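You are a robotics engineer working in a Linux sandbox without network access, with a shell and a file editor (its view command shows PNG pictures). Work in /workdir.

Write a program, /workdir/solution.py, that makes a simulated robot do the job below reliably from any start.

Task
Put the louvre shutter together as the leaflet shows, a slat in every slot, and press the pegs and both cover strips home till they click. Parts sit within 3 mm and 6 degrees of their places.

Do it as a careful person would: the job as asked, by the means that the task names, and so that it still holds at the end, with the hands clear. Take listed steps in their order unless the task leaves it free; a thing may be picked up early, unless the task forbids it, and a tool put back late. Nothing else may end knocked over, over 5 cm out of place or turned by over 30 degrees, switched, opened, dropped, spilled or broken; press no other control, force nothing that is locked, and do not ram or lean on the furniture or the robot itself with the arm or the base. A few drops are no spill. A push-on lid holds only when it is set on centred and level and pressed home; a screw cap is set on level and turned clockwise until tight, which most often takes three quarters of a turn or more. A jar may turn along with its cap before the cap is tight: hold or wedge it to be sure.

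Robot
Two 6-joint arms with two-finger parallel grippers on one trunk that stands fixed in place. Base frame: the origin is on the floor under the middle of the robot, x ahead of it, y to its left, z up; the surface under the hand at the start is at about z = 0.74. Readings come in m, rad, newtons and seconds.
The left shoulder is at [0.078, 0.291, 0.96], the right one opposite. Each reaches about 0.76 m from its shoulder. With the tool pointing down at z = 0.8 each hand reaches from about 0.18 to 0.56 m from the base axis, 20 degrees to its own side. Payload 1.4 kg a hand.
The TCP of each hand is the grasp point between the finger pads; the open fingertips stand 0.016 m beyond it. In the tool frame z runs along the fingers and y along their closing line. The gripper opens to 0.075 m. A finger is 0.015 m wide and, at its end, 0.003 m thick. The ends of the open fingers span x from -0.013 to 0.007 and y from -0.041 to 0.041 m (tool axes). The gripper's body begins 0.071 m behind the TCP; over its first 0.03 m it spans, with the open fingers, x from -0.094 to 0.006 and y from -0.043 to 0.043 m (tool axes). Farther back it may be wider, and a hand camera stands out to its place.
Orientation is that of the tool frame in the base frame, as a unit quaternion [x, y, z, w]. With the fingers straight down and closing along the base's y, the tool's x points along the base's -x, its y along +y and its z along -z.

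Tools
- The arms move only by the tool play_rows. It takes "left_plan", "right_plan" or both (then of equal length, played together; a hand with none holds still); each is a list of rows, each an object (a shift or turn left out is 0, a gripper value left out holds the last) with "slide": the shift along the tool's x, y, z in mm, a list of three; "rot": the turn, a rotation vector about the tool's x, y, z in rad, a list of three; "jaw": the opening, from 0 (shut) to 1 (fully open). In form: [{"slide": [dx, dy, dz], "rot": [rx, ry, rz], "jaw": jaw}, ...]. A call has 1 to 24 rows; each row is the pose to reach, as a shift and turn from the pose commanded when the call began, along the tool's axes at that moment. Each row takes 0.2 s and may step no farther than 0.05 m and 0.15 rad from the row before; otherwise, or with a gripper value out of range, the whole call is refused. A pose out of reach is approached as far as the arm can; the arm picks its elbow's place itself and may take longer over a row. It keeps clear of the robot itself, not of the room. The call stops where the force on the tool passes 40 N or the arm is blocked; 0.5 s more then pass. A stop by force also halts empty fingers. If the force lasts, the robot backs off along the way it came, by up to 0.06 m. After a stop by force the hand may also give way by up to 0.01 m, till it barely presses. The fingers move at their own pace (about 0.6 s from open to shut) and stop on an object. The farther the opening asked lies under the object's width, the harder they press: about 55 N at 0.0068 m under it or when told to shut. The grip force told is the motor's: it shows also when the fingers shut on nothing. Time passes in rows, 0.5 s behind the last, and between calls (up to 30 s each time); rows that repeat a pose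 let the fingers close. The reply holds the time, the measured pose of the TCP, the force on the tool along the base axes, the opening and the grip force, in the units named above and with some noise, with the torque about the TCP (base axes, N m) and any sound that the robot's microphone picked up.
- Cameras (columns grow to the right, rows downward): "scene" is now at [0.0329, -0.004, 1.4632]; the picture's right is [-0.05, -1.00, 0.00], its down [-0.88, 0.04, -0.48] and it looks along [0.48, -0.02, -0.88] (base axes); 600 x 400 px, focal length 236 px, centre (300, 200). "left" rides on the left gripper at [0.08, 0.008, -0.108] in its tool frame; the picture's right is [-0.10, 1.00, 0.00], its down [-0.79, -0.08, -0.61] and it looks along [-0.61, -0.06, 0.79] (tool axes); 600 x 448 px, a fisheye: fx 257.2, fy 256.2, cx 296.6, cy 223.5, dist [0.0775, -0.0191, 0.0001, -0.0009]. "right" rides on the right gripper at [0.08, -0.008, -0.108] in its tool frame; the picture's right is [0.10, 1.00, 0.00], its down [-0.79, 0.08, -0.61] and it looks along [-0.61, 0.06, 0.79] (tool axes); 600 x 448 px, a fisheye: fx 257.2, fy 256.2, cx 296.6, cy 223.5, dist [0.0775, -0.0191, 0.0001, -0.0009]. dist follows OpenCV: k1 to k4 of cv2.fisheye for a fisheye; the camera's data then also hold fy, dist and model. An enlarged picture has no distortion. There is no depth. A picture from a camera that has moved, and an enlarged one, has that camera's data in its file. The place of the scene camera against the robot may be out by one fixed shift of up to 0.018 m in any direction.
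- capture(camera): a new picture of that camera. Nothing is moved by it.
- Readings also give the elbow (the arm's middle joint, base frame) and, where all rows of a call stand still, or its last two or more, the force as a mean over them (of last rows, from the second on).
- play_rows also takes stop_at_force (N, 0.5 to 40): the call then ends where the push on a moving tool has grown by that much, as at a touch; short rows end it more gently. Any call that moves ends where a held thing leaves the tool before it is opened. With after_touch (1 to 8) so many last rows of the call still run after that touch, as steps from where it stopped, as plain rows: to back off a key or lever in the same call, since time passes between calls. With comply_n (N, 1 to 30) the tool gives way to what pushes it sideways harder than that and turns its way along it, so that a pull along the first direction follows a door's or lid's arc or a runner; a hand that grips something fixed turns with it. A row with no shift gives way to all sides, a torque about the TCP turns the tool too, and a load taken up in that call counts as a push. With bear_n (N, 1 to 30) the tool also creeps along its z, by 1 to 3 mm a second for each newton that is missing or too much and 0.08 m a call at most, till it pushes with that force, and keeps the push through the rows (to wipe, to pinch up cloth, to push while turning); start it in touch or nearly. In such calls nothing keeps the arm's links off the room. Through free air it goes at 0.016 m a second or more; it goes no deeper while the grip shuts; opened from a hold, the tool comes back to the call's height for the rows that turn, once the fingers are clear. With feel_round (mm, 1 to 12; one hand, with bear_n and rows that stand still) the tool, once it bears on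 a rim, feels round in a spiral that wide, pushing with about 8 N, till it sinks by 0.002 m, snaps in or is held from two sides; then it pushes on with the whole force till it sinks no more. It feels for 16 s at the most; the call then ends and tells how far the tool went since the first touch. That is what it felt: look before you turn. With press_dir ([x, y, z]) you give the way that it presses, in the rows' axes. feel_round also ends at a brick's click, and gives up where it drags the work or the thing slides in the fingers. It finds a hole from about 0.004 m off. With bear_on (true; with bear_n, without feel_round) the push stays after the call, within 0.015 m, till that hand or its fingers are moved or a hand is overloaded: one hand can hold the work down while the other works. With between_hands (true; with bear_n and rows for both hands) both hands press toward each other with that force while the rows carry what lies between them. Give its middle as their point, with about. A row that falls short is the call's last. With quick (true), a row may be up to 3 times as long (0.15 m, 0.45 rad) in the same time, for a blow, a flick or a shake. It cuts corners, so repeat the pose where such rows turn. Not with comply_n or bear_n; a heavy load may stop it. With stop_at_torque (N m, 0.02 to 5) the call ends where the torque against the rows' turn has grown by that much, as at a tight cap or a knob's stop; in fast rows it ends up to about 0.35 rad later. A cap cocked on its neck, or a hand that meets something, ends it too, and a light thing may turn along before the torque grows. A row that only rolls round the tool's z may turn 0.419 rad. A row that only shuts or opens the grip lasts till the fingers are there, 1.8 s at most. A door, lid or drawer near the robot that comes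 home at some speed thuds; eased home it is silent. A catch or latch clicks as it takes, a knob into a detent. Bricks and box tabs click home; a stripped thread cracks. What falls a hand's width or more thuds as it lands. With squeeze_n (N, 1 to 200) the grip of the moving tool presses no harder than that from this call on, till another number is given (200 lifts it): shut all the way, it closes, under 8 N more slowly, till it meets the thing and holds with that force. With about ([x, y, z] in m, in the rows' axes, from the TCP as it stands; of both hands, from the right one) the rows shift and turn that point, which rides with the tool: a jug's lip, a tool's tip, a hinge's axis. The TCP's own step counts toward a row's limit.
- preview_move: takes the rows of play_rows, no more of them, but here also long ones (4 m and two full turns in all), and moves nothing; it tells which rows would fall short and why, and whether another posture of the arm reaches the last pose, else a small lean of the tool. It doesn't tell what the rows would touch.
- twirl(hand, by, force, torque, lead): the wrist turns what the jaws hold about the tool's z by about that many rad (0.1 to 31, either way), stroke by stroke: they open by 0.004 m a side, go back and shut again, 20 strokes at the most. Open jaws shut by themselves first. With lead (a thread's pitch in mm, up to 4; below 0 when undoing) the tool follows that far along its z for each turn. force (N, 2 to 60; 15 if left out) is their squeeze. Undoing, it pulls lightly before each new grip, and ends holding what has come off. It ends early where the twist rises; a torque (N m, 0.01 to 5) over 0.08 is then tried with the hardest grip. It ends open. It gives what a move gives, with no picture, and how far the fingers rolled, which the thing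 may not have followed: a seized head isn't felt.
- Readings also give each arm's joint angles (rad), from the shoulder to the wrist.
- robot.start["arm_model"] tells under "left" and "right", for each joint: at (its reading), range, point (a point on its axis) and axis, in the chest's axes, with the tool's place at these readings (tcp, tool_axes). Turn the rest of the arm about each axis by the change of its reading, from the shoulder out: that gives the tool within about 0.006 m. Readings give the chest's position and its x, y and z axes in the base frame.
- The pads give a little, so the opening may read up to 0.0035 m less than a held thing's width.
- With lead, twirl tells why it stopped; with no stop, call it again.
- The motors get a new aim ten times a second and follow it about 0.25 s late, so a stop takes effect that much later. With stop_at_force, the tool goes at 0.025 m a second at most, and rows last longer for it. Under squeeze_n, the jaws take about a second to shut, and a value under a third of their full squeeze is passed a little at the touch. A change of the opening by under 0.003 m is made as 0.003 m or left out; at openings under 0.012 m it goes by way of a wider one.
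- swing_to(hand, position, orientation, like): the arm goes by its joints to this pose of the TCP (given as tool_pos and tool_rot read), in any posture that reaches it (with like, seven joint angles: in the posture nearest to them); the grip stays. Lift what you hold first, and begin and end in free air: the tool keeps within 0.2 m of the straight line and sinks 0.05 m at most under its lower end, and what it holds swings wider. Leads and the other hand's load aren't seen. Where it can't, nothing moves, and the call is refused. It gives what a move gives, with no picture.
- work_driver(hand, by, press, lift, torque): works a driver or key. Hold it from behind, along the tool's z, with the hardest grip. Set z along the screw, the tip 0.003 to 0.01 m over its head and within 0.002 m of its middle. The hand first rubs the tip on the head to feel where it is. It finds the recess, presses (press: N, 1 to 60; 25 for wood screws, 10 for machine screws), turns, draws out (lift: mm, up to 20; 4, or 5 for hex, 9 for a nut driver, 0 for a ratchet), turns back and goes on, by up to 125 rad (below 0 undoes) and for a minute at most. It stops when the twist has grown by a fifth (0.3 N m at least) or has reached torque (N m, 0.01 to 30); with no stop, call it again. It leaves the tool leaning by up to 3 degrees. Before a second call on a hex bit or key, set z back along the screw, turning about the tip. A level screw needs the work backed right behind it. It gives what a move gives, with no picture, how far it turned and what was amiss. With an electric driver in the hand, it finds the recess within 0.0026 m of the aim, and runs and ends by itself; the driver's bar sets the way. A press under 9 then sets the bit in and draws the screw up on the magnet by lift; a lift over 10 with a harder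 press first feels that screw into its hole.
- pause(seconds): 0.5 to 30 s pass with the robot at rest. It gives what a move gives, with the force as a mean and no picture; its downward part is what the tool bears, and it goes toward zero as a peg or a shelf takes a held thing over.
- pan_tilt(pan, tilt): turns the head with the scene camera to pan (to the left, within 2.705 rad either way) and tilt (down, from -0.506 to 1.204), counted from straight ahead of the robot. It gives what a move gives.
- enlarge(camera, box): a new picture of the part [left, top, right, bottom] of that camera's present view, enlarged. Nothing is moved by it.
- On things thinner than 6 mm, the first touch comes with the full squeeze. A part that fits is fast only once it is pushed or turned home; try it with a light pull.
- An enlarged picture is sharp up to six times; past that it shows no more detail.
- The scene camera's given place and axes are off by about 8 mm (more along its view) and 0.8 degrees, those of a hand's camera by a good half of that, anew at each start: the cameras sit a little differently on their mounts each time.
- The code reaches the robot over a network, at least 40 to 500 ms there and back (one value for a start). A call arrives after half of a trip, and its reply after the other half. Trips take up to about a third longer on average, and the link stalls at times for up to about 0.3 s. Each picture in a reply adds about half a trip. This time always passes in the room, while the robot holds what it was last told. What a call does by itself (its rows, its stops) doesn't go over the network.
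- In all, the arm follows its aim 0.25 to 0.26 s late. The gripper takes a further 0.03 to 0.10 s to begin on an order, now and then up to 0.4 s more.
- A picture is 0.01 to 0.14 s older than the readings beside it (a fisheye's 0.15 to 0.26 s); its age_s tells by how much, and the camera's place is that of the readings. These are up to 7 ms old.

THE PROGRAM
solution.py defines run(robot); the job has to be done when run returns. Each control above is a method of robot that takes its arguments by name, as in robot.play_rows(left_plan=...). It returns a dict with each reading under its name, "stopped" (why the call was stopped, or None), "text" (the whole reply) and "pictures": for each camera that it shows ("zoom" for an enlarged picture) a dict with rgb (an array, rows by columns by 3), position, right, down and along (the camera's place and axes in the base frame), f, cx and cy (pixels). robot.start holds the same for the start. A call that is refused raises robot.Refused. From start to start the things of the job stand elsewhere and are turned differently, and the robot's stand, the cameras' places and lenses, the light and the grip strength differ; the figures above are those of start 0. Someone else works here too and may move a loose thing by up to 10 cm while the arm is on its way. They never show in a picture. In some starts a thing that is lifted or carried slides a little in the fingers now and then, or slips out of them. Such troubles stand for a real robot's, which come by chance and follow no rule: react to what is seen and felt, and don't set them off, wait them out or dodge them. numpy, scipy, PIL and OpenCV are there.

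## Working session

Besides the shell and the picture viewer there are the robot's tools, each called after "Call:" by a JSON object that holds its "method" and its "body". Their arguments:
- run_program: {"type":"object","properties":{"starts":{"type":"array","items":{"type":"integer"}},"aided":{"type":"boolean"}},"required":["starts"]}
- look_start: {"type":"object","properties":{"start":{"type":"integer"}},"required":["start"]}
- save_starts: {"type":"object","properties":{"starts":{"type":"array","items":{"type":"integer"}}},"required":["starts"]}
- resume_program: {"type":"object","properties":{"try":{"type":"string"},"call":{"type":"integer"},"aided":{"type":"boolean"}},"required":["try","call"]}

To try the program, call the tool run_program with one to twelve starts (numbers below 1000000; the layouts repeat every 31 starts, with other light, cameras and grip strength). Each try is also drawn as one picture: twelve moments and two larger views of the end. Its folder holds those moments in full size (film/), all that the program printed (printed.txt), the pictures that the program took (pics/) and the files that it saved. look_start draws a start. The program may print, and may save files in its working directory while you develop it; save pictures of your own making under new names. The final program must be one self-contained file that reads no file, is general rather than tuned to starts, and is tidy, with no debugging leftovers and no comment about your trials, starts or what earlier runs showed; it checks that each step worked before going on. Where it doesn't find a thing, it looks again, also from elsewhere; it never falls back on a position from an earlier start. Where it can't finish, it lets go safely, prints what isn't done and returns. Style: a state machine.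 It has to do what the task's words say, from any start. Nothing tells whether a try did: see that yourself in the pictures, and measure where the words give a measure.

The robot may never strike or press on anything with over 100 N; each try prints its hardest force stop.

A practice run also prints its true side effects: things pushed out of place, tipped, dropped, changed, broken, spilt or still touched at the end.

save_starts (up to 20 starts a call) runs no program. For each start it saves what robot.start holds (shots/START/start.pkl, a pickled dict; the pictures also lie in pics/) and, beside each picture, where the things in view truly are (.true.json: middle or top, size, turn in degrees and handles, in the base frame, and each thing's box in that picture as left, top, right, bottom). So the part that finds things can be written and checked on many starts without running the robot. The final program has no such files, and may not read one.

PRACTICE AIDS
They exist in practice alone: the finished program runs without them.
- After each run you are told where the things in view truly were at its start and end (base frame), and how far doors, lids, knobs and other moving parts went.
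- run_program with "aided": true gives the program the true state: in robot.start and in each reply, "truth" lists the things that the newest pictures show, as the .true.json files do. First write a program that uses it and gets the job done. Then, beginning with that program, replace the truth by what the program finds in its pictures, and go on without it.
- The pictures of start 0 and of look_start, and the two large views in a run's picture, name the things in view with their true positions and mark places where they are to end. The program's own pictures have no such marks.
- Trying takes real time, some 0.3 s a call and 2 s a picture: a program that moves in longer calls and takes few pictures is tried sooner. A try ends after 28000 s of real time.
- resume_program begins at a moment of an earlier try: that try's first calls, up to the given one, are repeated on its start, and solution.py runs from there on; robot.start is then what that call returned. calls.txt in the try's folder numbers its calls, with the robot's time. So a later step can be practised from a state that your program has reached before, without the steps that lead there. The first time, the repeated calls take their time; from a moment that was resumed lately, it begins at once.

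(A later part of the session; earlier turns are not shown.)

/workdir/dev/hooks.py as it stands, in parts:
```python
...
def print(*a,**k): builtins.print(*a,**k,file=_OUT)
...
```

```bash
cd /workdir; cat src/a_geom.py src/b_parts.py
```

```text
"""Puts the louvre shutter together: frame, pegs, slats and cover strips.

One Gaussian belief holds the errors of both arms and all cameras and the poses of all parts.
Edge fits of the parts' models to pictures keep it up to date, and a state machine (Job) works
through the leaflet's steps, looking before and after each of them.
"""
import itertools

import cv2
import numpy as np
from scipy.spatial import ConvexHull
from scipy.spatial.transform import Rotation

MM = 0.001
TABLE = 0.74
EX, EY, EZ = np.eye(3)


class Setback(Exception):
    """A step did not go as planned; the state machine looks again and starts it anew."""


# ---------------------------------------------------------------- poses

def rot(vector):
    return cv2.Rodrigues(np.asarray(vector, float))[0]


def rotvec(T):
    return cv2.Rodrigues(np.ascontiguousarray(T[:3, :3]))[0].ravel()


def pose(R, p=(0, 0, 0)):
    T = np.eye(4)
    T[:3, :3], T[:3, 3] = R, p
    return T


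def shift(x=0.0, y=0.0, z=0.0):
    return pose(np.eye(3), (x, y, z))


def turn(x=0.0, y=0.0, z=0.0):
    return pose(rot((x, y, z)))


def flat(x, y, z, yaw):
    return pose(rot((0, 0, yaw)), (x, y, z))


def yaw_of(T):
    return np.arctan2(T[1, 0] - T[0, 1], T[0, 0] + T[1, 1])


def inv(T):
    return pose(T[:3, :3].T, -T[:3, :3].T @ T[:3, 3])


def apply(T, points):
    return np.asarray(points, float) @ T[:3, :3].T + T[:3, 3]


def from_twist(d):
    return pose(rot(d[3:]), d[:3])


def twist(A, B):
    """The shift and turn from pose A to pose B, in A's axes."""
    D = inv(A) @ B
    return np.r_[D[:3, 3], rotvec(D)]


def between(A, B, share):
    return A @ from_twist(share * twist(A, B))


def adjoint(T):
    R, p = T[:3, :3], T[:3, 3]
    A = np.zeros((6, 6))
    A[:3, :3] = A[3:, 3:] = R
    A[:3, 3:] = np.array([[0, -p[2], p[1]], [p[2], 0, -p[0]], [-p[1], p[0], 0]]) @ R
    return A


def norm(v):
    return np.linalg.norm(v, axis=-1)


def unit(v):
    return v / (norm(v)[..., None] + 1e-12)


def wrap(angle):
    return (angle + np.pi) % (2 * np.pi) - np.pi


# ---------------------------------------------------------------- arm kinematics

SIDE = {'left': 1, 'right': -1}
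DOWN = pose(np.diag([-1.0, 1.0, -1.0]))
JOINT_MIN = np.array([-2.583, -1.536, 0.035, -1.536, 0.035, -2.059])
JOINT_MAX = np.array([3.019, 2.059, 3.054, 1.536, 3.107, 2.059])
STIFFNESS = np.array([80.0, 80.0, 80.0, 10.0, 10.0, 10.0])
UPPER_ARM, FOREARM, FOREARM_BEND = 0.264, np.hypot(0.245, 0.06), np.arctan2(0.06, 0.245)
WRIST, TOOL_LENGTH, TOOL_OFFSET = 0.074, 0.1663, 0.044
LINK_MASSES = ((1, 1.4, (0, 0, 0.13)), (2, 1.0, (0.12, 0, 0.05)), (3, 0.45, (0, 0, -0.04)),
               (4, 0.4, (0, 0, -0.01)), (6, 0.7, (-0.04, 0, -0.1)))


def arm_base(side):
    return np.array([0.06, 0.3 * side, 0.96])


def chain(side, q):
    """The poses of the six links and of the tool."""
    steps = (pose(rot((0, 0, -side * q[0])), arm_base(side)),
             pose(rot((0, q[1], 0)), (0.02, 0, 0)),
             pose(rot((0, q[2] - np.pi / 2, 0)), (0, 0, UPPER_ARM)),
             pose(rot((0, q[3] - np.pi / 2, 0)), (0.245, 0, 0.06)),
             pose(rot((side * (q[4] - np.pi / 2), 0, 0)), (0, 0, -WRIST)),
             turn(z=side * q[5]),
             shift(-TOOL_OFFSET, 0, -TOOL_LENGTH) @ DOWN)
    return list(itertools.accumulate(steps, np.matmul))


def forward(side, q):
    return chain(side, q)[-1]


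def joint_twists(side, links, point=(0, 0, 0)):
    """6 x 6: the speed of `point` and the turn of the tool for each joint."""
    local = (-side * EZ, EY, EY, EY, side * EX, side * EZ)
    axes = np.array([T[:3, :3] @ a for T, a in zip(links, local)])
    arms = np.asarray(point) - np.array([T[:3, 3] for T in links[:6]])
    return np.c_[np.cross(axes, arms), axes].T


def gravity_torques(side, links):
    torques = np.zeros(6)
    for link, mass, centre in LINK_MASSES:
        lift = joint_twists(side, links, apply(links[link], centre))[2]
        torques[:link + 1] -= 9.81 * mass * lift[:link + 1]
    return torques


def inverse(side, T):
    """Joint angles for tool poses (..., 4, 4); NaN where the arm is too short."""
    x, z = T[..., :3, 0], T[..., :3, 2]
    w = T[..., :3, 3] - TOOL_OFFSET * x - TOOL_LENGTH * z - arm_base(side)
    azimuth = np.arctan2(w[..., 1], w[..., 0])
    c, s = np.cos(azimuth), np.sin(azimuth)
    roll = np.arcsin(np.clip(c * z[..., 1] - s * z[..., 0], -1, 1))
    pitch = np.arctan2(-(c * z[..., 0] + s * z[..., 1]), -z[..., 2])
    r = np.hypot(w[..., 0], w[..., 1]) - 0.02 + WRIST * np.sin(pitch)
    h = w[..., 2] + WRIST * np.cos(pitch)
    cosine = (r * r + h * h - UPPER_ARM ** 2 - FOREARM ** 2) / (2 * UPPER_ARM * FOREARM)
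    bend = np.arccos(np.where(np.abs(cosine) <= 1, cosine, np.nan))
    q1 = np.arctan2(r, h) - np.arctan2(FOREARM * np.sin(bend), UPPER_ARM + FOREARM * np.cos(bend))
    q2 = bend + FOREARM_BEND
    out, across = -(c * x[..., 0] + s * x[..., 1]), s * x[..., 0] - c * x[..., 1]
    ahead = np.cos(pitch) * out + np.sin(pitch) * x[..., 2]
    up = np.sin(pitch) * out - np.cos(pitch) * x[..., 2]
    spin = np.arctan2(np.cos(roll) * across + np.sin(roll) * up, ahead)
    return np.stack([-side * azimuth, q1, q2, pitch + np.pi - q1 - q2,
                     np.pi / 2 + side * roll, side * spin], -1)


def leeway(q):
    """How far joint angles are from their limits and from a stretched elbow; below 0 if out of reach."""
    room = np.minimum(q - JOINT_MIN, JOINT_MAX - q).min(-1)
    return np.nan_to_num(np.minimum(room, (q[..., 2] - FOREARM_BEND) / 3), nan=-1.0)


# ---------------------------------------------------------------- models of the parts

SLOT_X = -87.57 * MM + 25 * MM * np.arange(9)
SLOT_SLANT = np.radians(40)
RAIL_X, STILE_Y, PEG_Y, PIN_X, PIN_Y = 137 * MM, 78 * MM, 74 * MM, 85 * MM, 73 * MM
OPENING, FINGERTIP = 75 * MM, 16 * MM
LIGHT_ON_DARK, PALE_ON_DARK, DARK_ON_LIGHT = (1.0, -0.5, 0.0), (0.6, 0.1, 0.0), (0.0, -1.0, 0.0)


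def corners(low, high):
    return np.array(list(itertools.product(*zip(low, high))), float)


def block(half, chamfer=0.0, centre=(0, 0, 0)):
    """The corners of a box, with all its edges chamfered."""
    half = np.asarray(half, float)
    sizes = [half - chamfer * (1 - axis) for axis in np.eye(3)] if chamfer else [half]
    return np.vstack([corners(-size, size) for size in sizes]) + centre


def rod(rings, centre=(0, 0, 0), sides=16):
    """The corners of an upright round rod, from (radius, height) pairs."""
    angles = np.arange(sides) * 2 * np.pi / sides
    return np.array([(r * np.cos(a), r * np.sin(a), z) for r, z in rings for a in angles]) + centre


class Shape:
    """Convex pieces that hide things, and points on the edges that a camera sees.

    An edge point has a place, a tangent, a direction into its face, that face's normal and the
    normal of the face beyond the edge.
    """

    def __init__(self, half, colour=LIGHT_ON_DARK, step=3 * MM):
        self.half, self.colour, self.step = np.asarray(half, float), np.float32(colour), step
        self.pieces, self.vertices, self.edges = [], np.zeros((0, 3)), np.zeros((0, 5, 3))

    def rim(self):
        """Points round the middle of the shape's box."""
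        along = np.linspace(-self.half[0], self.half[0], 2 + int(self.half[0] / (14 * MM)))
        return np.array([(x, y, 0) for x in along for y in (-self.half[1], self.half[1])])

    def hull(self):
        """Points along the long edges of the shape's box."""
        return np.vstack([self.rim() + side * self.half[2] * EZ for side in (-1, 1)])

    def add_edge(self, a, b, face, beyond):
        a, b = np.asarray(a, float), np.asarray(b, float)
        length, tangent = norm(b - a), unit(b - a)
        inward = np.cross(face, tangent)
        inward *= -np.sign(inward @ beyond)
        count, margin = max(3, round(length / self.step)), min(MM, length / 8)
        places = margin + (np.arange(count) + 0.5) / count * (length - 2 * margin)
        rows = [(a + s * tangent, tangent, inward, face, beyond) for s in places]
        self.edges = np.concatenate([self.edges, rows])

    def add_piece(self, points, edges=True, shortest=2.5 * MM):
        hull = ConvexHull(points)
        self.pieces.append(np.unique(hull.equations.round(7) + 0.0, axis=0))
        self.vertices = np.vstack([self.vertices, points[hull.vertices]])
        for i, neighbours in enumerate(hull.neighbors if edges else ()):
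            for k, j in enumerate(neighbours):
                a, b = points[np.delete(hull.simplices[i], k)]
                face, beyond = hull.equations[i, :3], hull.equations[j, :3]
                if face @ beyond < 0.999 and norm(b - a) > shortest:
                    self.add_edge(a, b, face, beyond)
        return self

    def add_hole(self, centre, radius):
        out = rod([(1, 0)], sides=12)
        rows = [(centre + radius * u, np.cross(EZ, u), u, EZ, -u) for u in out]
        self.edges = np.concatenate([self.edges, rows])

    def drop_edges(self, unwanted):
        self.edges = self.edges[~unwanted(*(self.edges[:, 0].T / MM))]


def stile_shape(side):
    """The slots face -side along y and run down toward -x."""
    shape = Shape(np.array([155, 18, 16]) * MM)
    shape.add_piece(block(shape.half))
    shape.drop_edges(lambda x, y, z: (z > 15.9) & (y * side < -17.9)
                     & (np.abs(x[:, None] - SLOT_X / MM).min(1) < 5.4))
    top, mouth, back, width = 16 * MM, -18 * MM * side, -10 * MM * side, 4.4 * MM
    for x in SLOT_X:
        shape.add_edge((x - width, back, top), (x + width, back, top), EZ, -side * EY)
        for s in (-1, 1):
            shape.add_edge((x + s * width, mouth, top), (x + s * width, back, top), EZ, -s * EX)
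    for s in (-1, 1):
        shape.add_hole((s * RAIL_X, (PEG_Y - STILE_Y) * side, top), 4.2 * MM)
        shape.add_hole((s * PIN_X, (PIN_Y - STILE_Y) * side, top), 3.25 * MM)
    return shape


def rail_shape():
    """Its length lies along x."""
    shape = Shape(np.array([86, 18, 16]) * MM)
    shape.add_piece(block(np.array([60, 18, 16]) * MM))
    for s in (-1, 1):
        tenon = np.vstack([block(np.array([12, 12, 5]) * MM, centre=(s * 72 * MM, 0, 0)),
                           block(np.array([13, 10, 3]) * MM, centre=(s * 73 * MM, 0, 0))])
        shape.add_piece(tenon, shortest=4 * MM)
        shape.add_hole((s * PEG_Y, 0, 5 * MM), 4.3 * MM)
    shape.drop_edges(lambda x, y, z: (np.abs(np.abs(x) - 60) < 0.1) & (np.abs(y) < 12.1) & (np.abs(z) < 5.1))
    return shape


def slat_shape():
    """Its length lies along x and its thickness along y."""
    shape = Shape(np.array([67, 3, 16]) * MM, PALE_ON_DARK)
    return shape.add_piece(block(shape.half, 1.5 * MM))


def peg_shape():
    shape = Shape(np.array([4, 4, 20.5]) * MM, DARK_ON_LIGHT, 2 * MM)
    rings = np.array([(2.5, -20.5), (4, -16.5), (4, 20.5)]) * MM
    return shape.add_piece(rod(rings), shortest=MM)


def strip_shape():
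    shape = Shape(np.array([117, 13, 5]) * MM, (1.0, -0.7, 0.0))
    return shape.add_piece(block(shape.half, 0.9 * MM))


def stand_shape(half, solid=False):
    shape = Shape(np.array(half) * MM, (1.0, -1.0, 0.0))
    return shape.add_piece(block(shape.half)) if solid else shape


FINGER_FRONT = 6 * MM
FINGER_LEVELS = np.array([(16, -4.9, 1.7), (12, -9.2, 2.4), (0, -19.4, 4.5), (-11.5, -26.4, 6.6),
                          (-20, -32, 9.9), (-40, -44, 18.5), (-66, -58, 24)]) * MM  # z, rear x, thickness


def finger_shape(side):
    """Its pad lies in the plane y = 0 and faces -side; the other axes are the tool's."""
    shape = Shape(np.zeros(3))
    for levels in (FINGER_LEVELS[:4], FINGER_LEVELS[3:]):
        shape.add_piece(np.array([(x, side * y, z) for z, rear, thick in levels
                                  for x in (FINGER_FRONT, rear) for y in (0, thick)]), edges=False)
    return shape


def open_jaws_shape():
    """The outline of the fully open fingers, as their own camera sees it."""
    shape = Shape(np.zeros(3), DARK_ON_LIGHT, 0.7 * MM)
    for s in (-1, 1):
        pad = s * OPENING / 2
        outer = [(FINGER_FRONT, pad + s * thick, z) for z, _, thick in FINGER_LEVELS[:6]]
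        rear = [(x, pad, z) for z, x, _ in FINGER_LEVELS[:5]]
        shape.add_edge((FINGER_FRONT, pad, FINGERTIP), rear[0], -s * EY, EZ)
        for line, face, beyond in ((outer, EX, s * EY), (rear, -s * EY, -EX)):
            for a, b in zip(line, line[1:]):
                shape.add_edge(a, b, face, beyond)
    return shape


def palm_shape():
    shape = Shape(np.zeros(3))
    shape.add_piece(corners((-0.094, -0.05, -0.11), (0.01, 0.05, -0.064)), edges=False)
    shape.add_piece(corners((0.0, -0.022, -0.14), (0.11, 0.022, -0.1)), edges=False)
    return shape.add_piece(corners((-0.085, -0.04, -0.2), (0.0, 0.04, -0.11)), edges=False)


def link_shapes():
    """Rough boxes round the upper arm, the forearm and the wrist, by the number of their link."""
    boxes = {1: ((-0.04, -0.05, -0.04), (0.04, 0.05, 0.3)), 2: ((-0.04, -0.05, -0.04), (0.28, 0.05, 0.1)),
             3: ((-0.04, -0.05, -0.11), (0.08, 0.05, 0.04))}
    return {link: Shape(np.zeros(3)).add_piece(corners(*box), edges=False) for link, box in boxes.items()}


def hand_spheres():
    """Spheres round a hand, with a margin: centre, radius, and the side of the finger that carries it."""
    fingers = [(x, s * thick, z, 1.5 * MM, s) for z, rear, thick in FINGER_LEVELS[[0, 2, 4, 5]]
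               for x in np.linspace(rear, FINGER_FRONT, 3) for s in (-1, 1)]
    palm = [(x, y, -0.088, 0.027, 0) for x in (-0.077, -0.011) for y in (-0.028, 0.028)]
    rest = [(0.085, 0, -0.118, 0.028, 0), (0.04, 0, -0.125, 0.02, 0),
            (-0.044, 0, -0.115, 0.05, 0), (-0.044, 0, -0.175, 0.055, 0)]
    return np.array(fingers + palm + rest)


def box_distance(points, T, half):
    d = np.abs((points - T[:3, 3]) @ T[:3, :3]) - half
    return norm(np.maximum(d, 0)) + np.minimum(d.max(-1), 0)


# ---------------------------------------------------------------- ways to hold the parts

HALF_TURN = turn(z=np.pi)
SPHERES = hand_spheres()


class Grasps:
    """Tool poses on a part: as the fingers close (`taken`) and once the pads have squared it up (`held`).

    `turns` are the part's symmetries.
    """

    def __init__(self, shape, rows, turns):
        body = SPHERES[SPHERES[:, 4] == 0]
        rows = [row for row in rows
                if (box_distance(apply(row[0], body[:, :3]), np.eye(4), shape.half) > body[:, 3]).all()]
        self.taken, self.held, self.opening, self.roll, self.cost = map(np.array, zip(*rows))
        self.turns = np.array(turns)


def tip_grasp(x, z, pitch, roll=0.0):
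    """The tool pose whose lowest fingertip corner lies at (x, z) on a part."""
    corner = 0.5 * MM + 3 * MM * np.clip(-2 * pitch, -1, 1)
    return (shift(x, 0, z + 4 * MM * abs(np.sin(pitch))) @ turn(x=roll) @ DOWN @ turn(y=pitch)
            @ shift(-corner, 0, -FINGERTIP))


def bar_grasps(shape, places, symmetric):
    rows = []
    for x, pitch, roll, flip in itertools.product(np.array(places) * MM, (0, -0.25, 0.25, -0.5, -0.7),
                                                  (0, -0.2, 0.2, -0.38, 0.38), (0,) if symmetric else (0, np.pi)):
        lean = turn(z=flip) @ shift(z=(8 + 19 * abs(roll)) * MM) @ DOWN @ turn(y=pitch)
        rows.append((shift(x) @ turn(x=roll) @ lean, shift(x) @ lean, (48 + 20 * abs(roll)) * MM, roll,
                     70 * x * x + 1.5 * pitch * pitch + 4 * abs(roll)))
    return Grasps(shape, rows, [np.eye(4), HALF_TURN][:1 + symmetric])


def slat_grasps(shape):
    rows = [(tip_grasp(0, 5 * MM, pitch, roll), tip_grasp(0, 5 * MM, pitch), (20 + 10 * abs(roll)) * MM, roll,
             2 * abs(pitch) + 3 * abs(roll))
            for pitch in (0, -0.2, 0.2, -0.4) for roll in np.arange(-7, 8) / 10]
    return Grasps(shape, rows, [np.eye(4), HALF_TURN])


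def peg_grasps(shape):
    tools = {pitch: tip_grasp(0, 12.5 * MM, pitch) for pitch in (0, -0.2, -0.35, -0.5, -0.62)}
    rows = [(T, T, 20 * MM, 0, 3 * pitch * pitch) for pitch, T in tools.items()]
    return Grasps(shape, rows, [turn(z=yaw) for yaw in np.arange(18) * np.pi / 9])


def strip_grasps(shape):
    rows = [(tip_grasp(x, -2.5 * MM, pitch),) * 2 + (38 * MM, 0, 15 * abs(x) + 2 * pitch * pitch)
            for x in np.array([0, -30, 30, -60, 60, -85, 85]) * MM for pitch in (0, -0.2, 0.2, -0.35, -0.5, -0.62)]
    return Grasps(shape, rows, [np.eye(4), HALF_TURN])
```

```bash
cd /workdir; cat src/c_vision.py; cat src/g_survey.py
```

```text
# ---------------------------------------------------------------- the belief

class Belief:
    """A joint Gaussian over the errors of all its members (arms, cameras, parts)."""

    def __init__(self):
        self.cov, self.members = np.zeros((0, 0)), []

    def enrol(self, member, sigma):
        member.at = slice(len(self.cov), len(self.cov) + len(sigma))
        self.cov = np.pad(self.cov, (0, len(sigma)))
        self.members.append(member)
        self.widen(member.at, sigma)

    def widen(self, at, sigma, keep=1.0):
        """Keeps a share of what is known of some errors and adds new doubt to them."""
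        keep = np.broadcast_to(keep, len(sigma))
        self.cov[at] *= keep[:, None]
        self.cov[:, at] *= keep
        self.cov[at, at] += np.diag(np.square(sigma))

    def update(self, H, residual):
        """A Kalman update with measurements of unit variance."""
        gain = np.linalg.solve(H @ self.cov @ H.T + np.eye(len(H)), H @ self.cov).T
        error = gain @ residual
        self.cov = self.cov - gain @ H @ self.cov
        self.cov = (self.cov + self.cov.T) / 2
        for member in self.members:
            member.correct(error[member.at])


class Body:
    """Something rigid, with an uncertain pose on its parent (None: the room)."""

    def __init__(self, belief, T, sigma, parent=None, shape=None, name=''):
        self.belief, self.T, self.parent, self.shape, self.name = belief, T.copy(), parent, shape, name
        belief.enrol(self, sigma)

    def world(self):
        return self.T if self.parent is None else self.parent.world() @ self.T

    def jacobian(self):
        J = np.zeros((6, len(self.belief.cov))) if self.parent is None else self.parent.jacobian()
        J[:, self.at] += adjoint(self.world())
        return J

    def correct(self, error):
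        self.T = self.T @ from_twist(error)

    def put(self, parent, T, sigma):
        self.parent, self.T = parent, T.copy()
        self.belief.widen(self.at, sigma, 0.0)

    def doubt(self, sigma):
        self.belief.widen(self.at, sigma)

    def rides_on(self, other):
        return self.parent is other or (isinstance(self.parent, Body) and self.parent.rides_on(other))


def on_plane(distance, angle):
    """The doubt about something that lies flat."""
    return np.array([distance, distance, 0.1 * MM, 0.001, 0.001, angle])


class ArmModel:
    """Where a tool truly is, given the joint readings.

    The errors are the arm's seat, joint offsets, sag under gravity and slack that changes as it moves.
    """
    SEAT, OFFSET, SAG, SLACK = (slice(6 * i, 6 * i + 6) for i in range(4))
    SLACK_SIGMA = np.array([2.0, 1.0, 1.0, 2.5, 2.5, 2.5]) * MM

    def __init__(self, belief, side, q):
        self.belief, self.side, self.error = belief, side, np.zeros(24)
        self.error[self.SAG] = np.array([0, 0.7, 1.5, 3.5, 0.5, 0]) * MM
        sigma = np.r_[15, 15, 10, 12, 12, 15, 15, 15, 20, 35, 25, 25, 0, 0.6, 1, 3, 3, 0] * MM
        belief.enrol(self, np.r_[sigma, self.SLACK_SIGMA])
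        self.q = q
        self.read(q)

    def read(self, q):
        keep = np.exp(-np.abs(q - self.q) / np.array([0.02, 0.2, 0.2, 0.15, 0.1, 0.1]))
        self.error[self.SLACK] *= keep
        self.belief.widen(slice(self.at.stop - 6, self.at.stop), self.SLACK_SIGMA * np.sqrt(1 - keep ** 2), keep)
        self.q, self.load = q, gravity_torques(self.side, chain(self.side, q))
        self.correct(0.0)

    def seat(self):
        return shift(*arm_base(self.side)) @ from_twist(self.error[self.SEAT]) @ shift(*-arm_base(self.side))

    def bias(self, load):
        return self.error[self.OFFSET] + self.error[self.SAG] * load + self.error[self.SLACK]

    def correct(self, error):
        self.error += error
        self.links = self.seat() @ np.array(chain(self.side, self.q + self.bias(self.load)))

    def world(self):
        return self.links[-1]

    def jacobian(self):
        J, joints = np.zeros((6, len(self.belief.cov))), joint_twists(self.side, self.links)
        J[:, self.at] = np.c_[adjoint(shift(*arm_base(self.side))), joints, joints * self.load, joints]
        return J

    def pose_at(self, q):
        return self.seat() @ forward(self.side, q + self.bias(self.load))

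    def rough_joints(self, T):
        """The readings that go with true tool poses (..., 4, 4), with the sag as it is now."""
        return inverse(self.side, inv(self.seat()) @ T) - self.bias(self.load)

    def joints_for(self, T):
        q = inverse(self.side, inv(self.seat()) @ T)
        if np.isnan(q).any():
            raise Setback('a pose is out of reach')
        return q - self.bias(gravity_torques(self.side, chain(self.side, q - self.bias(self.load))))


# ---------------------------------------------------------------- pictures

def camera_pose(picture):
    U, _, V = np.linalg.svd(np.c_[picture['right'], picture['down'], picture['along']])
    return pose(U @ V, picture['position'])


def sample(image, pixels):
    pixels = np.asarray(pixels, np.float32)
    return cv2.remap(image, pixels[..., 0], pixels[..., 1], cv2.INTER_LINEAR, borderMode=cv2.BORDER_REPLICATE)


class View:
    """A picture and the camera that took it."""

    def __init__(self, picture, camera):
        self.camera, self.rgb = camera, np.float32(picture['rgb'])
        self.size = np.array(self.rgb.shape[1::-1])
        self.focal = np.array([picture['f'], picture.get('fy', picture['f'])])
        self.centre = np.array([picture['cx'], picture['cy']]) - 0.5
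        self.dist = picture['dist'] if picture.get('model') == 'fisheye' else None
        self.level = max(np.percentile(self.rgb[::4, ::4, 1], 70), 40) / 120

    def lens(self, points):
        """Pixels of points given in the camera's axes."""
        if self.dist is None:
            return self.centre + self.focal * points[..., :2] / np.maximum(points[..., 2:], MM)
        radius = norm(points[..., :2])
        angle = np.arctan2(radius, points[..., 2])
        bent = angle * np.polyval(np.r_[self.dist[::-1], 1], angle ** 2)
        return self.centre + self.focal * points[..., :2] * (bent / np.maximum(radius, 1e-9))[..., None]

    def project(self, points):
        return self.lens(apply(inv(self.camera.world()), points))

    def shows(self, pixels, margin=4):
        inside = ((pixels > margin) & (pixels < self.size - 1 - margin)).all(-1)
        return inside if self.dist is None else inside & (norm(pixels - self.centre) < 1.08 * self.focal[0])

    def channel(self, colour, blur):
        return cv2.GaussianBlur(self.rgb @ colour / np.float32(self.level), (0, 0), blur)


def first_hit(eye, rays, shape, T, grow=0.0):
    """How far rays go till they enter a shape; infinite where they miss it."""
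    eye, rays = apply(inv(T), eye), rays @ T[:3, :3]
    nearest = np.full(len(rays), np.inf)
    for planes in shape.pieces:
        slope = rays @ planes[:, :3].T
        reach = (grow - planes[:, 3] - planes[:, :3] @ eye) / np.where(np.abs(slope) < 1e-9, 1e-9, slope)
        enter = np.where(slope <= -1e-9, reach, -np.inf).max(1)
        leave = np.where(slope > -1e-9, reach, np.inf).min(1)
        nearest = np.where((enter < leave) & (enter > 0), np.minimum(nearest, enter), nearest)
    return nearest


class Fit:
    """The pose of a body that lays its edges on those of a picture."""
    FLOOR = np.array([0.15, 0.15, 0.15, 1.5, 1.5, 1.5]) * MM
    CONTRAST = 6.0

    def __init__(self, view, body, others):
        self.view, self.body = view, body
        self.start = inv(view.camera.world()) @ body.world()
        self.H = adjoint(inv(body.world())) @ (body.jacobian() - view.camera.jacobian())
        self.cov = self.H @ body.belief.cov @ self.H.T + np.diag(self.FLOOR ** 2) / 100
        self.others = [(shape, inv(body.world()) @ T, grow, alike) for shape, T, grow, alike in others]
        self.image = view.channel(body.shape.colour, 0.6)
        self.offset, self.info, self.score, self.count = np.zeros(6), np.zeros((6, 6)), 0.0, 0
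        self.edges = self.visible_edges(self.offset)

    def visible_edges(self, offset):
        shape, T = self.body.shape, self.start @ from_twist(offset)
        eye, up = inv(T)[:3, 3], self.body.world()[2, :3]
        place, _, _, face, beyond = shape.edges.transpose(1, 0, 2)
        rays = unit(place - eye)
        outline = (rays * beyond).sum(1) > 0.0
        lit = ((face - beyond) @ up > 0.6) & (self.body.name not in ('peg', 'strip'))
        seen = apply(T, place)
        edges = shape.edges[((rays * face).sum(1) < -0.02) & (outline | lit) & (seen[:, 2] > 0)
                            & self.view.shows(self.view.lens(seen))]
        place, tangent, inward = edges[:, :3].transpose(1, 0, 2)
        rays, distance = unit(place - eye), norm(place - eye)
        outward = unit(np.cross(rays, tangent))
        outward *= -np.sign((outward * inward).sum(1))[:, None]
        past = unit(rays + outward * 2 / self.view.focal[0])
        keep = first_hit(eye, rays, shape, np.eye(4)) > distance - 2 * MM
        for other, U, grow, alike in self.others:
            keep &= first_hit(eye, rays, other, U, grow) > distance + grow
            if alike:
                keep &= np.isinf(first_hit(eye, past, other, U))
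        return edges[keep]

    def project(self, offset):
        """Pixels of the edge points, their normals toward the face, and their change with the offset."""
        T = self.start @ from_twist(offset)
        place, tangent, inward = self.edges[:, :3].transpose(1, 0, 2)
        pixels = self.view.lens(apply(T, place))
        G = np.stack([self.view.lens(apply(T, place + 1e-5 * e)) - pixels for e in np.eye(3)], -1) / 1e-5
        normals = unit(np.einsum('nij,nj->ni', G, tangent)) @ [[0, 1], [-1, 0]]
        normals *= np.sign(np.einsum('ni,nij,nj->n', normals, G, inward))[:, None]
        return pixels, normals, np.concatenate([G, np.cross(place[:, None], G)], -1)

    def guesses(self, count=3):
        """Likely offsets, from scoring many draws on ever sharper pictures."""
        pixels, normals, J = (a[::len(self.edges) // 150 + 1] for a in self.project(np.zeros(6)))
        values, vectors = np.linalg.eigh(self.cov)
        root = vectors * np.sqrt(np.maximum(values, 0))
        moves = (J @ root).reshape(-1, 6)
        values, vectors = np.linalg.eigh(moves.T @ moves / len(pixels))
        root, moves, spread = root @ vectors, moves @ vectors, np.sqrt(np.maximum(values, 1e-9))
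        if spread.max() < 1.2:
            return [np.zeros(6)]
        random = np.random.default_rng(0)
        best, jitter = np.zeros((1, 6)), np.full(6, 1.4)
        for blur in np.geomspace(max(spread.max() / 5, 1.5), 1.2, 4):
            image = self.view.channel(self.body.shape.colour, blur)
            slopes = np.dstack(np.gradient(image)[::-1]) * np.float32(blur * 2.5 / 25)
            draws = np.vstack([best, best[np.arange(2500) % len(best)] + random.normal(size=(2500, 6)) * jitter])
            seen = sample(slopes, pixels + (draws @ moves.T).reshape(len(draws), -1, 2))
            merit = np.tanh((seen * normals).sum(-1)).mean(1) - 0.004 * (draws ** 2).sum(1)
            draws, best = draws[np.argsort(-merit)[:600]], []
            while len(draws) and len(best) < 12:
                best.append(draws[0])
                draws = draws[norm((draws - draws[0]) * spread) > 1.5 * blur]
            best, jitter = np.array(best), np.minimum(0.8 * blur / spread, 0.8)
        return list(best[:count] @ root.T)

    def measure(self, pixels, normals, reach):
        """How far along the normals the picture's edges lie, and how strong they are."""
        steps = np.arange(-reach - 1.5, reach + 1.51, 0.5)
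        line = pixels[:, None] + steps[:, None] * normals[:, None]
        along = normals[:, None] @ [[0, 1], [-1, 0]]
        profile = sum(sample(self.image, line + k * along) for k in (-1, 0, 1)) / 3
        slope, steps, rows = profile[:, 4:] - profile[:, :-4], steps[2:-2], np.arange(len(pixels))
        peak = (slope[:, 1:-1] >= slope[:, :-2]) & (slope[:, 1:-1] > slope[:, 2:])
        j = 1 + np.argmax(peak * slope[:, 1:-1] * np.exp(-0.5 * (steps[1:-1] / reach) ** 2), 1)
        a, b, c = slope[rows, j - 1], slope[rows, j], slope[rows, j + 1]
        where = steps[j] + 0.25 * np.clip((a - c) / np.minimum(a - 2 * b + c, -1e-6), -2, 2)
        return where, np.where(peak[rows, j - 1] & (b > self.CONTRAST), b, 0.0)

    def refine(self, offset):
        prior = np.linalg.inv(self.cov)
        self.edges = self.visible_edges(offset)
        if len(self.edges) < 8:
            return 0.0, offset, np.zeros((6, 6)), np.zeros(6), self.edges
        coarse = max(1.0, 0.3 * MM * self.view.focal[0] / norm(self.start[:3, 3]))
        for reach in np.array([4, 3, 2, 2]) * coarse:
            pixels, normals, J = self.project(offset)
            J = np.einsum('ni,nij->nj', normals, J)
            where, strength = self.measure(pixels, normals, reach)
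            target = where + J @ offset
            for _ in range(3):
                miss = target - J @ offset
                weight = np.minimum(strength / 20, 1) / (1 + (2.5 * miss / reach) ** 2) ** 2 * (3 / reach) ** 2
                info, pull = J.T @ (J * weight[:, None]), J.T @ (weight * target)
                offset = np.linalg.solve(info + prior, pull)
        agree = (strength > 0) * np.exp(-0.5 * ((target - J @ offset) / (0.8 * coarse)) ** 2)
        return agree.mean() - 0.002 * offset @ prior @ offset, offset, info, pull, self.edges

    def solve(self):
        if len(self.edges) >= 8:
            results = [self.refine(guess) for guess in self.guesses()]
            self.score, self.offset, self.info, self.pull, self.edges = max(results, key=lambda r: r[0])
            self.count = len(self.edges)
        return self

    def accept(self):
        """Tells the belief what was seen, allowing for small errors that all edge points share."""
        soften = np.linalg.inv(np.eye(6) + self.info * self.FLOOR ** 2)
        info, pull = soften @ self.info, soften @ self.pull
        values, vectors = np.linalg.eigh((info + info.T) / 2)
        root, vectors = np.sqrt(values[values > 1]), vectors[:, values > 1]
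        self.body.belief.update((vectors * root).T @ self.H, vectors.T @ pull / root)


# ---------------------------------------------------------------- the survey with the scene camera

BAR_Z = TABLE + 16 * MM
ROUGH = on_plane(4 * MM, 0.03)


class Survey:
    """Confirms the parts that are known and searches the bench for the others."""

    def __init__(self, cell):
        self.cell, self.kit = cell, cell.kit
        overview = cell.scene_view()
        self.tiles = [cell.scene_view([(x, y, BAR_Z) for x in (0.2, 0.86) for y in span])
                      for span in ((-0.1, 0.52), (-0.64, -0.02))]
        self.views = self.tiles + [overview]
        self.confirm()
        self.find_stiles()
        self.find_rails()
        self.find_holder()
        self.find_row(self.kit.rack, (0, 1, 0))
        self.find_row(self.kit.trestle, LIGHT_ON_DARK)
        self.bench = Bench(self.views, [apply(T, block(part.shape.half)) for part, T in self.kit.layout().items()])

    def view_of(self, part):
        points = apply(part.world(), block(part.shape.half))
        return max(self.tiles, key=lambda view: view.shows(view.project(points)).mean())

    def close_view(self, part):
        return self.cell.scene_view(apply(part.world(), block(part.shape.half + 15 * MM)))

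    def see(self, part, least=0.5):
        """Looks for a part, or for a stand by the parts in it."""
        if part.shape.pieces:
            return self.cell.see(self.view_of(part), part, least)
        parts = self.kit.carried_by(part)
        if parts and np.mean([self.cell.fit(self.view_of(p), p).score for p in parts[::3] + parts[-1:]]) < least - 0.05:
            return False
        for p in parts:
            self.cell.see(self.view_of(p), p, least - 0.1)
        return True

    def confirm(self):
        for part in self.kit.carried_by(None):
            if part.found:
                part.doubt(on_plane(2 * MM, 0.01))
                part.found = self.see(part)

    def rectangles(self, z, colour, half, count, **more):
        """Poses of likely tops of things at height z that are not part of a bar that is known."""
        known = [(T, part.shape.half) for part, T in self.kit.layout().items() if part in self.kit.bars]
        found = find_bars(top_view(self.views, z), colour, 2 * half[0], 2 * half[1], count, **more)
        return [flat(x, y, z, yaw) for _, x, y, yaw in found
                if all(box_distance(np.array([x, y, BAR_Z]), *box) > 0 for box in known)]

    def best_of(self, part, poses, least):
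        """Puts a part at the pose that fits the picture best."""
        fits = []
        for T in poses:
            part.place(None, T, ROUGH)
            fits.append((self.cell.fit(self.view_of(part), part).score, T))
            if fits[-1][0] > 0.85:
                break
        score, T = max(fits, key=lambda fit: fit[0], default=(0, part.world()))
        part.place(None, T, ROUGH)
        part.found = score > least and self.see(part, least)
        return part.found

    def end_notch(self, view, T, side):
        """How much more the top is marked at the last slot's notch than at the other end."""
        patch = np.array([(x, -side * y, 16) for x in np.linspace(-3, 3, 5) for y in (12, 14, 16)]) * MM
        marks = []
        for x in (SLOT_X[-1], -SLOT_X[-1]):
            notch, face = (sample(view.rgb[..., 1], view.project(apply(T, patch + (x, side * y, 0)))[None])
                           for y in (0, 20 * MM))
            marks.append(np.abs(notch / np.median(face) - 1).mean())
        return marks[0] - marks[1]

    def find_stiles(self):
        """The two stiles are mirror images; they differ in the end at which the last slot comes out."""
        missing = [stile for stile in self.kit.stiles if not stile.found]
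        for T in self.rectangles(BAR_Z + 16 * MM, LIGHT_ON_DARK, missing[0].shape.half, 5) if missing else ():
            probe, side = missing[0], 1 if missing[0] is self.kit.stiles[0] else -1
            fits = []
            for flip in (np.eye(4), HALF_TURN):
                probe.place(None, T @ shift(z=-16 * MM) @ flip, ROUGH)
                fits.append((self.cell.fit(self.view_of(probe), probe).score, probe.world()))
            if self.best_of(probe, [max(fits, key=lambda fit: fit[0])[1]], 0.55):
                view = self.close_view(probe)
                self.cell.see(view, probe)
                if self.end_notch(view, probe.world(), side) < 0:
                    probe.found = False
                    if len(missing) == 1 or not self.best_of(missing[1], [probe.world() @ HALF_TURN], 0.55):
                        continue
                missing = [stile for stile in missing if not stile.found]
            if not missing:
                break

    def find_rails(self):
        missing = [rail for rail in self.kit.rails if not rail.found]
        poses = self.rectangles(BAR_Z + 16 * MM, LIGHT_ON_DARK, (0.06, 0.018), 14) if missing else []
        for rail in missing:
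            if self.best_of(rail, [T @ shift(z=-16 * MM) for T in poses], 0.6):
                poses = [T for T in poses if norm((T - rail.world())[:2, 3]) > 30 * MM]

    def find_holder(self):
        """The holder is told from other blocks by the pegs that stand in it."""
        holder, pegs = self.kit.holder, self.kit.carried_by(self.kit.holder)
        if holder.found:
            return
        poses = self.rectangles(TABLE + 22 * MM, holder.shape.colour, holder.shape.half, 12)
        for T, flip in itertools.product(poses, (np.eye(4), HALF_TURN)[:1 + (0 < len(pegs) < 4)]):
            holder.place(None, T @ shift(z=-11 * MM) @ flip, ROUGH)
            holder.found = True
            if self.cell.fit(self.view_of(holder), holder).score > 0.45:
                view = self.close_view(holder)
                if self.cell.see(view, holder) and self.standing(view, pegs):
                    return
            holder.found = False

    def standing(self, view, pegs):
        return not pegs or np.mean([self.cell.fit(view, peg).score for peg in pegs]) > 0.4

    def find_row(self, stand, colour):
        """Finds a rack by the parts that lie side by side in it."""
        parts = self.kit.carried_by(stand)
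        if stand.found or not parts:
            return
        offsets, half = np.array([part.T[1, 3] for part in parts]), parts[0].shape.half
        top = parts[0].T[2, 3] + half[2]
        for side in (1, -1):
            for T in self.rectangles(TABLE + stand.shape.half[2] + top, colour, half, 3, row=side * offsets):
                stand.place(None, T @ shift(z=-top) @ turn(z=np.pi * (side < 0)), on_plane(2.5 * MM, 0.015))
                stand.found = True
                stand.found = self.see(stand)
                if stand.found:
                    return
```

```bash
cd /workdir; ls runs | tail -12; ls runs/026_start6; tail -30 runs/026_start6/out.txt; cat src/d_search.py
```

```text
024_start2
024_start3
024_start4
024_start5
024_start6
024_start7
024_start8
024_start9
025_start6
026_start19
026_start6
026_start8
calls.pkl
calls.txt
film
film.png
log.pkl
out.txt
pics
printed.txt
solution.py
state_117.pkl
state_18.pkl
state_37.pkl
state_78.pkl
172 r drive 3.5 33.8 [ -0.3   0.7 -15.8  44.2   2.1  -3.3] F [ 2.7  2.2 15. ] w 35.6
173 look stile:0.30/141/0.2 stile:0.82/233/2.2 rail:0.00/0/0.0 rail:0.88/76/0.3
176 look stile:0.32/140/0.2 stile:0.81/238/2.2 rail:0.00/0/0.0 rail:0.88/78/0.3
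179 r ready [  0.3  -5.9 -16.2  33.4   3.1  -5.2] F [-0.4 -0.8 14.9] w 35.6
180 r drive 0.0 36.5 [  0.7   0.6 -16.5  37.4   4.1  -3.1] F [ 0.3  0.6 13.9] w 35.6
181 r drive 1.2 36.1 [  0.8   0.7 -16.3  40.4   3.4  -3.3] F [ 0.3  0.4 13.9] w 35.6
182 r drive 2.3 36.0 [  0.3   0.7 -16.4  40.7   1.   -3.6] F [ 0.5  0.7 14.3] w 35.6
183 r drive 3.5 34.4 [  0.4   0.7 -16.1  36.9   1.9  -3.8] F [ 2.9  1.1 15. ] w 35.6
184 r drive 3.5 34.2 [  0.1   0.8 -16.   40.6   1.3  -4.8] F [ 1.6  1.2 14.6] w 35.6
185 look stile:0.32/138/0.3 stile:0.82/238/2.1 rail:0.00/0/0.0 rail:0.88/78/0.2
188 look stile:0.29/140/0.3 stile:0.83/239/2.1 rail:0.00/0/0.0 rail:0.89/79/0.4
191 r ready [  1.4  -5.9 -16.5  31.5   4.9  -0.6] F [-0.4 -1.8 13.4] w 35.6
192 r drive 0.0 36.2 [  1.3   0.4 -16.6  41.4   4.3  -0.6] F [ 0.9  0.8 13.8] w 35.6
193 r drive 1.2 36.0 [  1.3   0.7 -16.6  43.4   3.7   1.1] F [ 1.9 -0.3 13.5] w 35.6
194 r drive 2.4 35.4 [  0.9   0.5 -16.6  42.2   4.    0.2] F [ 3.4 -0.3 13.6] w 35.6
195 r drive 3.5 34.0 [  1.1   0.4 -16.4  39.5   4.6  -0. ] F [ 3.2  0.4 14.9] w 35.6
196 r drive 3.5 33.2 [  0.9   0.4 -16.3  39.5   4.2  -0.6] F [ 1.3 -1.5 13. ] w 35.6
197 look stile:0.31/141/0.2 stile:0.80/236/2.5 rail:0.00/0/0.0 rail:0.89/78/0.2
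Traceback (most recent call last):
  File "solution.py", line 1831, in run
    steps(c,UNTIL)
    ~~~~~^^^^^^^^^
  File "solution.py", line 1824, in steps
    if m.seat and m.seat.depth: w.insert(m)
                                ~~~~~~~~^^^
  File "solution.py", line 1723, in insert
    raise Setback(f'the {part.name} does not enter its seat')
<run_path>.Setback: the stile does not enter its seat

wall calls/pics [753. 152.] cpu 84


# ---------------------------------------------------------------- finding things on the bench

CELL = 2 * MM
GRID_ORIGIN, GRID_SIZE = np.array([0.1, -0.7]), (420, 650)
GRID = GRID_ORIGIN + CELL * np.dstack(np.meshgrid(*map(np.arange, GRID_SIZE)))


def top_view(views, z):
    """The pictures laid on the level plane at height z; columns run along x and rows along y."""
    points = np.dstack([GRID, np.full(GRID.shape[:2], z)])
    image, best = np.zeros(points.shape, np.float32), np.zeros(GRID.shape[:2])
    for view in views:
        pixels = view.project(points)
        merit = np.minimum(pixels, view.size - 1 - pixels).min(-1) * view.focal[0] ** 2
        image[merit > best] = sample(view.rgb, pixels)[merit > best]
        best = np.maximum(best, merit)
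    return image / np.float32(views[0].level)


def cells(points):
    """Rows and columns of the grid under points."""
    index = np.clip(np.nan_to_num((points[..., :2] - GRID_ORIGIN) / CELL + 0.5), 0, np.array(GRID_SIZE) - 1).astype(int)
    return index[..., 1], index[..., 0]


def outline(points):
    """The convex outline of points, as a polygon on the grid."""
    return cv2.convexHull(np.int32(np.round((points[:, :2] - GRID_ORIGIN) / CELL)))


def disc(radius):
    size = 2 * round(radius / CELL) + 1
    return cv2.getStructuringElement(cv2.MORPH_ELLIPSE, (size, size))


def woodiness(image):
    """Above 0 for wood, below 0 for the green that covers most of a top view's middle."""
    tint = (image[..., 0] - image[..., 1]) / (image[..., 0] + image[..., 1] + 20)
    middle = (np.abs(GRID - (0.5, -0.12)) < (0.13, 0.25)).all(-1)
    return tint - np.percentile(tint[middle], 30) - 0.055


def find_bars(image, colour, length, width, count, row=(0,)):
    """The best places (merit, x, y, yaw) in a top view for a wooden rectangle, or for a row of them side by side."""
    side = int(np.hypot(*GRID_SIZE))
    value, wood = image @ np.float32(colour), np.clip(woodiness(image) * 30, -1, 1)
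    layers = np.dstack([cv2.Sobel(value, -1, 1, 0) / 80, cv2.Sobel(value, -1, 0, 1) / 80, wood])
    long, wide = round(length / CELL), max(1, round(width / CELL))
    found = []
    for yaw in np.linspace(0, np.pi, round(0.6 * long) + 10, endpoint=False):
        back = np.c_[rot((0, 0, yaw))[:2, :2], np.zeros(2)]
        back[:, 2] = np.array(GRID_SIZE) / 2 - back[:, :2] @ (side / 2, side / 2)
        turned = cv2.warpAffine(cv2.transform(layers, rot((0, 0, -yaw))), back, (side, side),
                                flags=cv2.INTER_LINEAR | cv2.WARP_INVERSE_MAP)
        along, across, wood = cv2.split(np.clip(turned, -1, 1))
        along, across = cv2.blur(along, (1, wide)), cv2.blur(across, (long, 1))
        merit = 3 * cv2.blur(wood, (long, wide)) - 3
        for sign in (1, -1):
            merit += np.roll(cv2.dilate(sign * across, np.ones((3, 1))), sign * wide // 2, 0)
            merit += 0.7 * np.roll(cv2.dilate(sign * along, np.ones((1, 5))), sign * long // 2, 1)
        merit = cv2.GaussianBlur(sum(np.roll(merit, -round(y / CELL), 0) for y in row) / len(row) / 3.4, (0, 0), 0.8)
        for v, u in np.argwhere((merit > 0.4) & (merit >= cv2.dilate(merit, np.ones((9, 9))))):
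            found.append((merit[v, u], *(GRID_ORIGIN + CELL * (back @ (u, v, 1))), yaw))
    found, best = np.array(sorted(found, reverse=True)).reshape(-1, 4), []
    while len(found) and len(best) < count:
        best.append(found[0])
        local = (found[:, 1:3] - found[0, 1:3]) @ rot((0, 0, found[0, 3]))[:2, :2]
        found = found[(np.abs(local[:, 0]) > length / 2) | (np.abs(local[:, 1]) > max(0.8 * width, 18 * MM))]
    return best


class Bench:
    """A map of the bench without the kit: its free top, and what stands on it or beside it."""
    WALL_GAP = 25 * MM

    def __init__(self, views, known):
        image = cv2.GaussianBlur(top_view(views, TABLE), (0, 0), 0.8)
        green = np.uint8((woodiness(image) < 0) & (image[..., 1] > 1.15 * image[..., 2]))
        green = cv2.morphologyEx(cv2.morphologyEx(green, cv2.MORPH_CLOSE, disc(4 * MM)), cv2.MORPH_OPEN, disc(4 * MM))
        x, y = GRID[..., 0], GRID[..., 1]
        rows = np.abs(y[:, 0] + 0.05) < 0.3
        self.front = np.percentile(np.where(green, x, 9).min(1)[rows], 30)
        columns = (x[0] > self.front + 0.02) & (x[0] < 0.9)
        self.left_edge = np.percentile(np.where(green, y, -9).max(0)[columns], 75)
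        eye, hidden = views[0].camera.world()[:3, 3], np.zeros_like(green)
        for points in known:
            cv2.fillConvexPoly(hidden, outline(eye + (points - eye) * ((TABLE - eye[2]) / (points - eye)[:, 2:])), 1)
        on_top = (x > self.front) & (y < self.left_edge)
        other = np.uint8(on_top & ((green | cv2.dilate(hidden, disc(6 * MM))) == 0))
        other = cv2.morphologyEx(other, cv2.MORPH_OPEN, disc(6 * MM))
        tall = cv2.dilate(cv2.morphologyEx(other, cv2.MORPH_OPEN, disc(0.05)), disc(0.03)) & other
        tall = (tall > 0) & (x > 0.55) | (y > self.left_edge + self.WALL_GAP)
        self.to_low, self.to_tall, self.room = (CELL * cv2.distanceTransform(np.uint8(~taken), cv2.DIST_L2, 5)
                                                for taken in (other > 0, tall, (other > 0) | ~on_top))
```

```bash
cd /workdir; python3 - <<'E'
import pickle,numpy as np
np.set_printoptions(precision=3,suppress=True,linewidth=170)
for s in (6,8,19):
    C=pickle.load(open(f'runs/026_start{s}/calls.pkl','rb'))
    n=0
    for c in C:
        t=c['r']['text']
        if 'out of reach' in t:
            n+=1
            if n<3:
                print(s,c['n'],list(c['a'].keys()),[l for l in t.splitlines() if 'reach' in l])
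                print('   L',c['q']['left'],c['r']['left_tool_pos'],c['r']['left_elbow'],'R',c['q']['right'],c['r']['right_tool_pos'],c['r']['right_elbow'])
    print(s,n)
E
grep -n "===" runs/026_start6/out.txt; head -20 runs/026_start6/out.txt
```

```text
6 67 ['left_plan'] ["left hand out of reach, approached as far as the arm can: row 2 (row 2: the arm would meet the robot's body; short by 0.005 m and 0.017 rad)"]
   L [0.931 0.55  2.057 0.352 2.1   1.218] [0.3153, 0.0377, 0.7676] [0.154, 0.1728, 1.1851] R [0.615 0.451 2.096 0.569 1.571 0.63 ] [0.2841, -0.1099, 0.7872] [0.1699, -0.2221, 1.198]
6 68 ['left_plan'] ["left hand out of reach, approached as far as the arm can: row 2 (row 2: the arm would meet the robot's body; short by 0.004 m and 0.017 rad)"]
   L [0.932 0.55  2.057 0.352 2.1   1.218] [0.3152, 0.0377, 0.7676] [0.154, 0.1728, 1.1851] R [0.615 0.451 2.095 0.57  1.571 0.63 ] [0.2841, -0.1099, 0.7872] [0.1699, -0.2221, 1.198]
6 9
8 82 ['left_plan'] ['left hand out of reach, approached as far as the arm can: row 1 (row 1: the arm would meet the other arm; short by 0.019 m and 0.035 rad)']
   L [0.73  0.482 2.191 0.017 1.873 0.693] [0.3594, 0.0626, 0.7708] [0.1659, 0.2051, 1.194] R [0.713 0.493 2.025 0.613 1.573 1.136] [0.2769, -0.0602, 0.7882] [0.17, -0.2051, 1.193]
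8 87 ['left_plan'] ['left hand out of reach, approached as far as the arm can: row 2 (row 2: the arm would meet the other arm; short by 0.003 m and 0.017 rad)']
   L [0.73  0.482 2.191 0.018 1.871 0.693] [0.3591, 0.0625, 0.7706] [0.1659, 0.2051, 1.194] R [0.713 0.492 2.025 0.612 1.573 1.136] [0.2768, -0.0602, 0.7882] [0.17, -0.2051, 1.193]
8 2
19 63 ['left_plan'] ['left hand out of reach, approached as far as the arm can: row 2 (row 2: the arm would meet the other arm; short by 0.005 m and 0.017 rad)']
   L [0.789 0.437 2.265 0.023 1.951 0.634] [0.336, 0.0751, 0.7709] [0.1529, 0.2062, 1.1991] R [0.793 0.388 2.18  0.514 1.555 1.574] [0.2495, -0.041, 0.7919] [0.144, -0.215, 1.204]
19 64 ['left_plan'] ['left hand out of reach, approached as far as the arm can: row 2 (row 2: the arm would meet the other arm; short by 0.005 m and 0.017 rad)']
   L [0.789 0.437 2.266 0.023 1.951 0.634] [0.3359, 0.0751, 0.7709] [0.1529, 0.2062, 1.1991] R [0.793 0.388 2.18  0.514 1.555 1.574] [0.2495, -0.041, 0.7919] [0.144, -0.215, 1.204]
19 5
8:=== 18 stile right stile True 1.4 roll 0.0 held [0. 0. 8.] pitch 0.0
17:=== 37 rail left rail True 2.6 roll 0.2 held [-20.    0.   11.8] pitch 0.48
39:=== 78 rail right rail True 1.3 roll 0.0 held [-20.   0.   8.] pitch 0.0
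62:=== 117 stile right stile True 1.8 roll 0.0 held [-30.   0.   8.] pitch 0.0
site [ 0.362 -0.09 ] 110 0.027 7.5 41.6
site [ 0.377 -0.12 ] 120 0.031 7.7 49.2
site [ 0.392 -0.105] 140 0.03 8.2 48.6
site [ 0.392 -0.135] 100 0.039 8.4 44.3
site [ 0.392 -0.075] 100 0.031 8.5 43.4
13 calibrate stile:0.93/357/10.2 rail:0.82/243/1.0 stile:0.78/166/0.8 rail:0.66/123/0.1
17 calibrate stile:0.91/328/11.8 stile:0.86/320/1.0 rail:0.89/252/0.5 rail:0.84/240/0.1
=== 18 stile right stile True 1.4 roll 0.0 held [0. 0. 8.] pitch 0.0
20 look stile:0.90/267/3.5
22 look stile:0.92/261/1.4
24 r at grasp [ 0.1 -1.2 -0.7  1.1  0.3  1.1] F [-0.2  0.   0.1] w 48.0
25 r gripped [-0.7 -1.   1.9  0.4 -1.4 -1.7] F [ 1.4 -0.1  1.9] w 35.6
26 r lifted F [ 1.6 -0.1 -3.2] w 35.6
29 look stile:0.75/155/2.9
33 r laid [-1.1  0.4 -2.1  0.7 -9.8  1.2] F [0.2 0.1 3.7] w 35.6
37 look stile:0.76/266/2.7
=== 37 rail left rail True 2.6 roll 0.2 held [-20.    0.   11.8] pitch 0.48
40 look rail:0.91/164/5.3
42 look rail:0.93/159/0.5
45 l at grasp [ 0.8 -1.8  0.8  7.1 -0.2  4.2] F [-0.9  1.4  0.5] w 52.0
```

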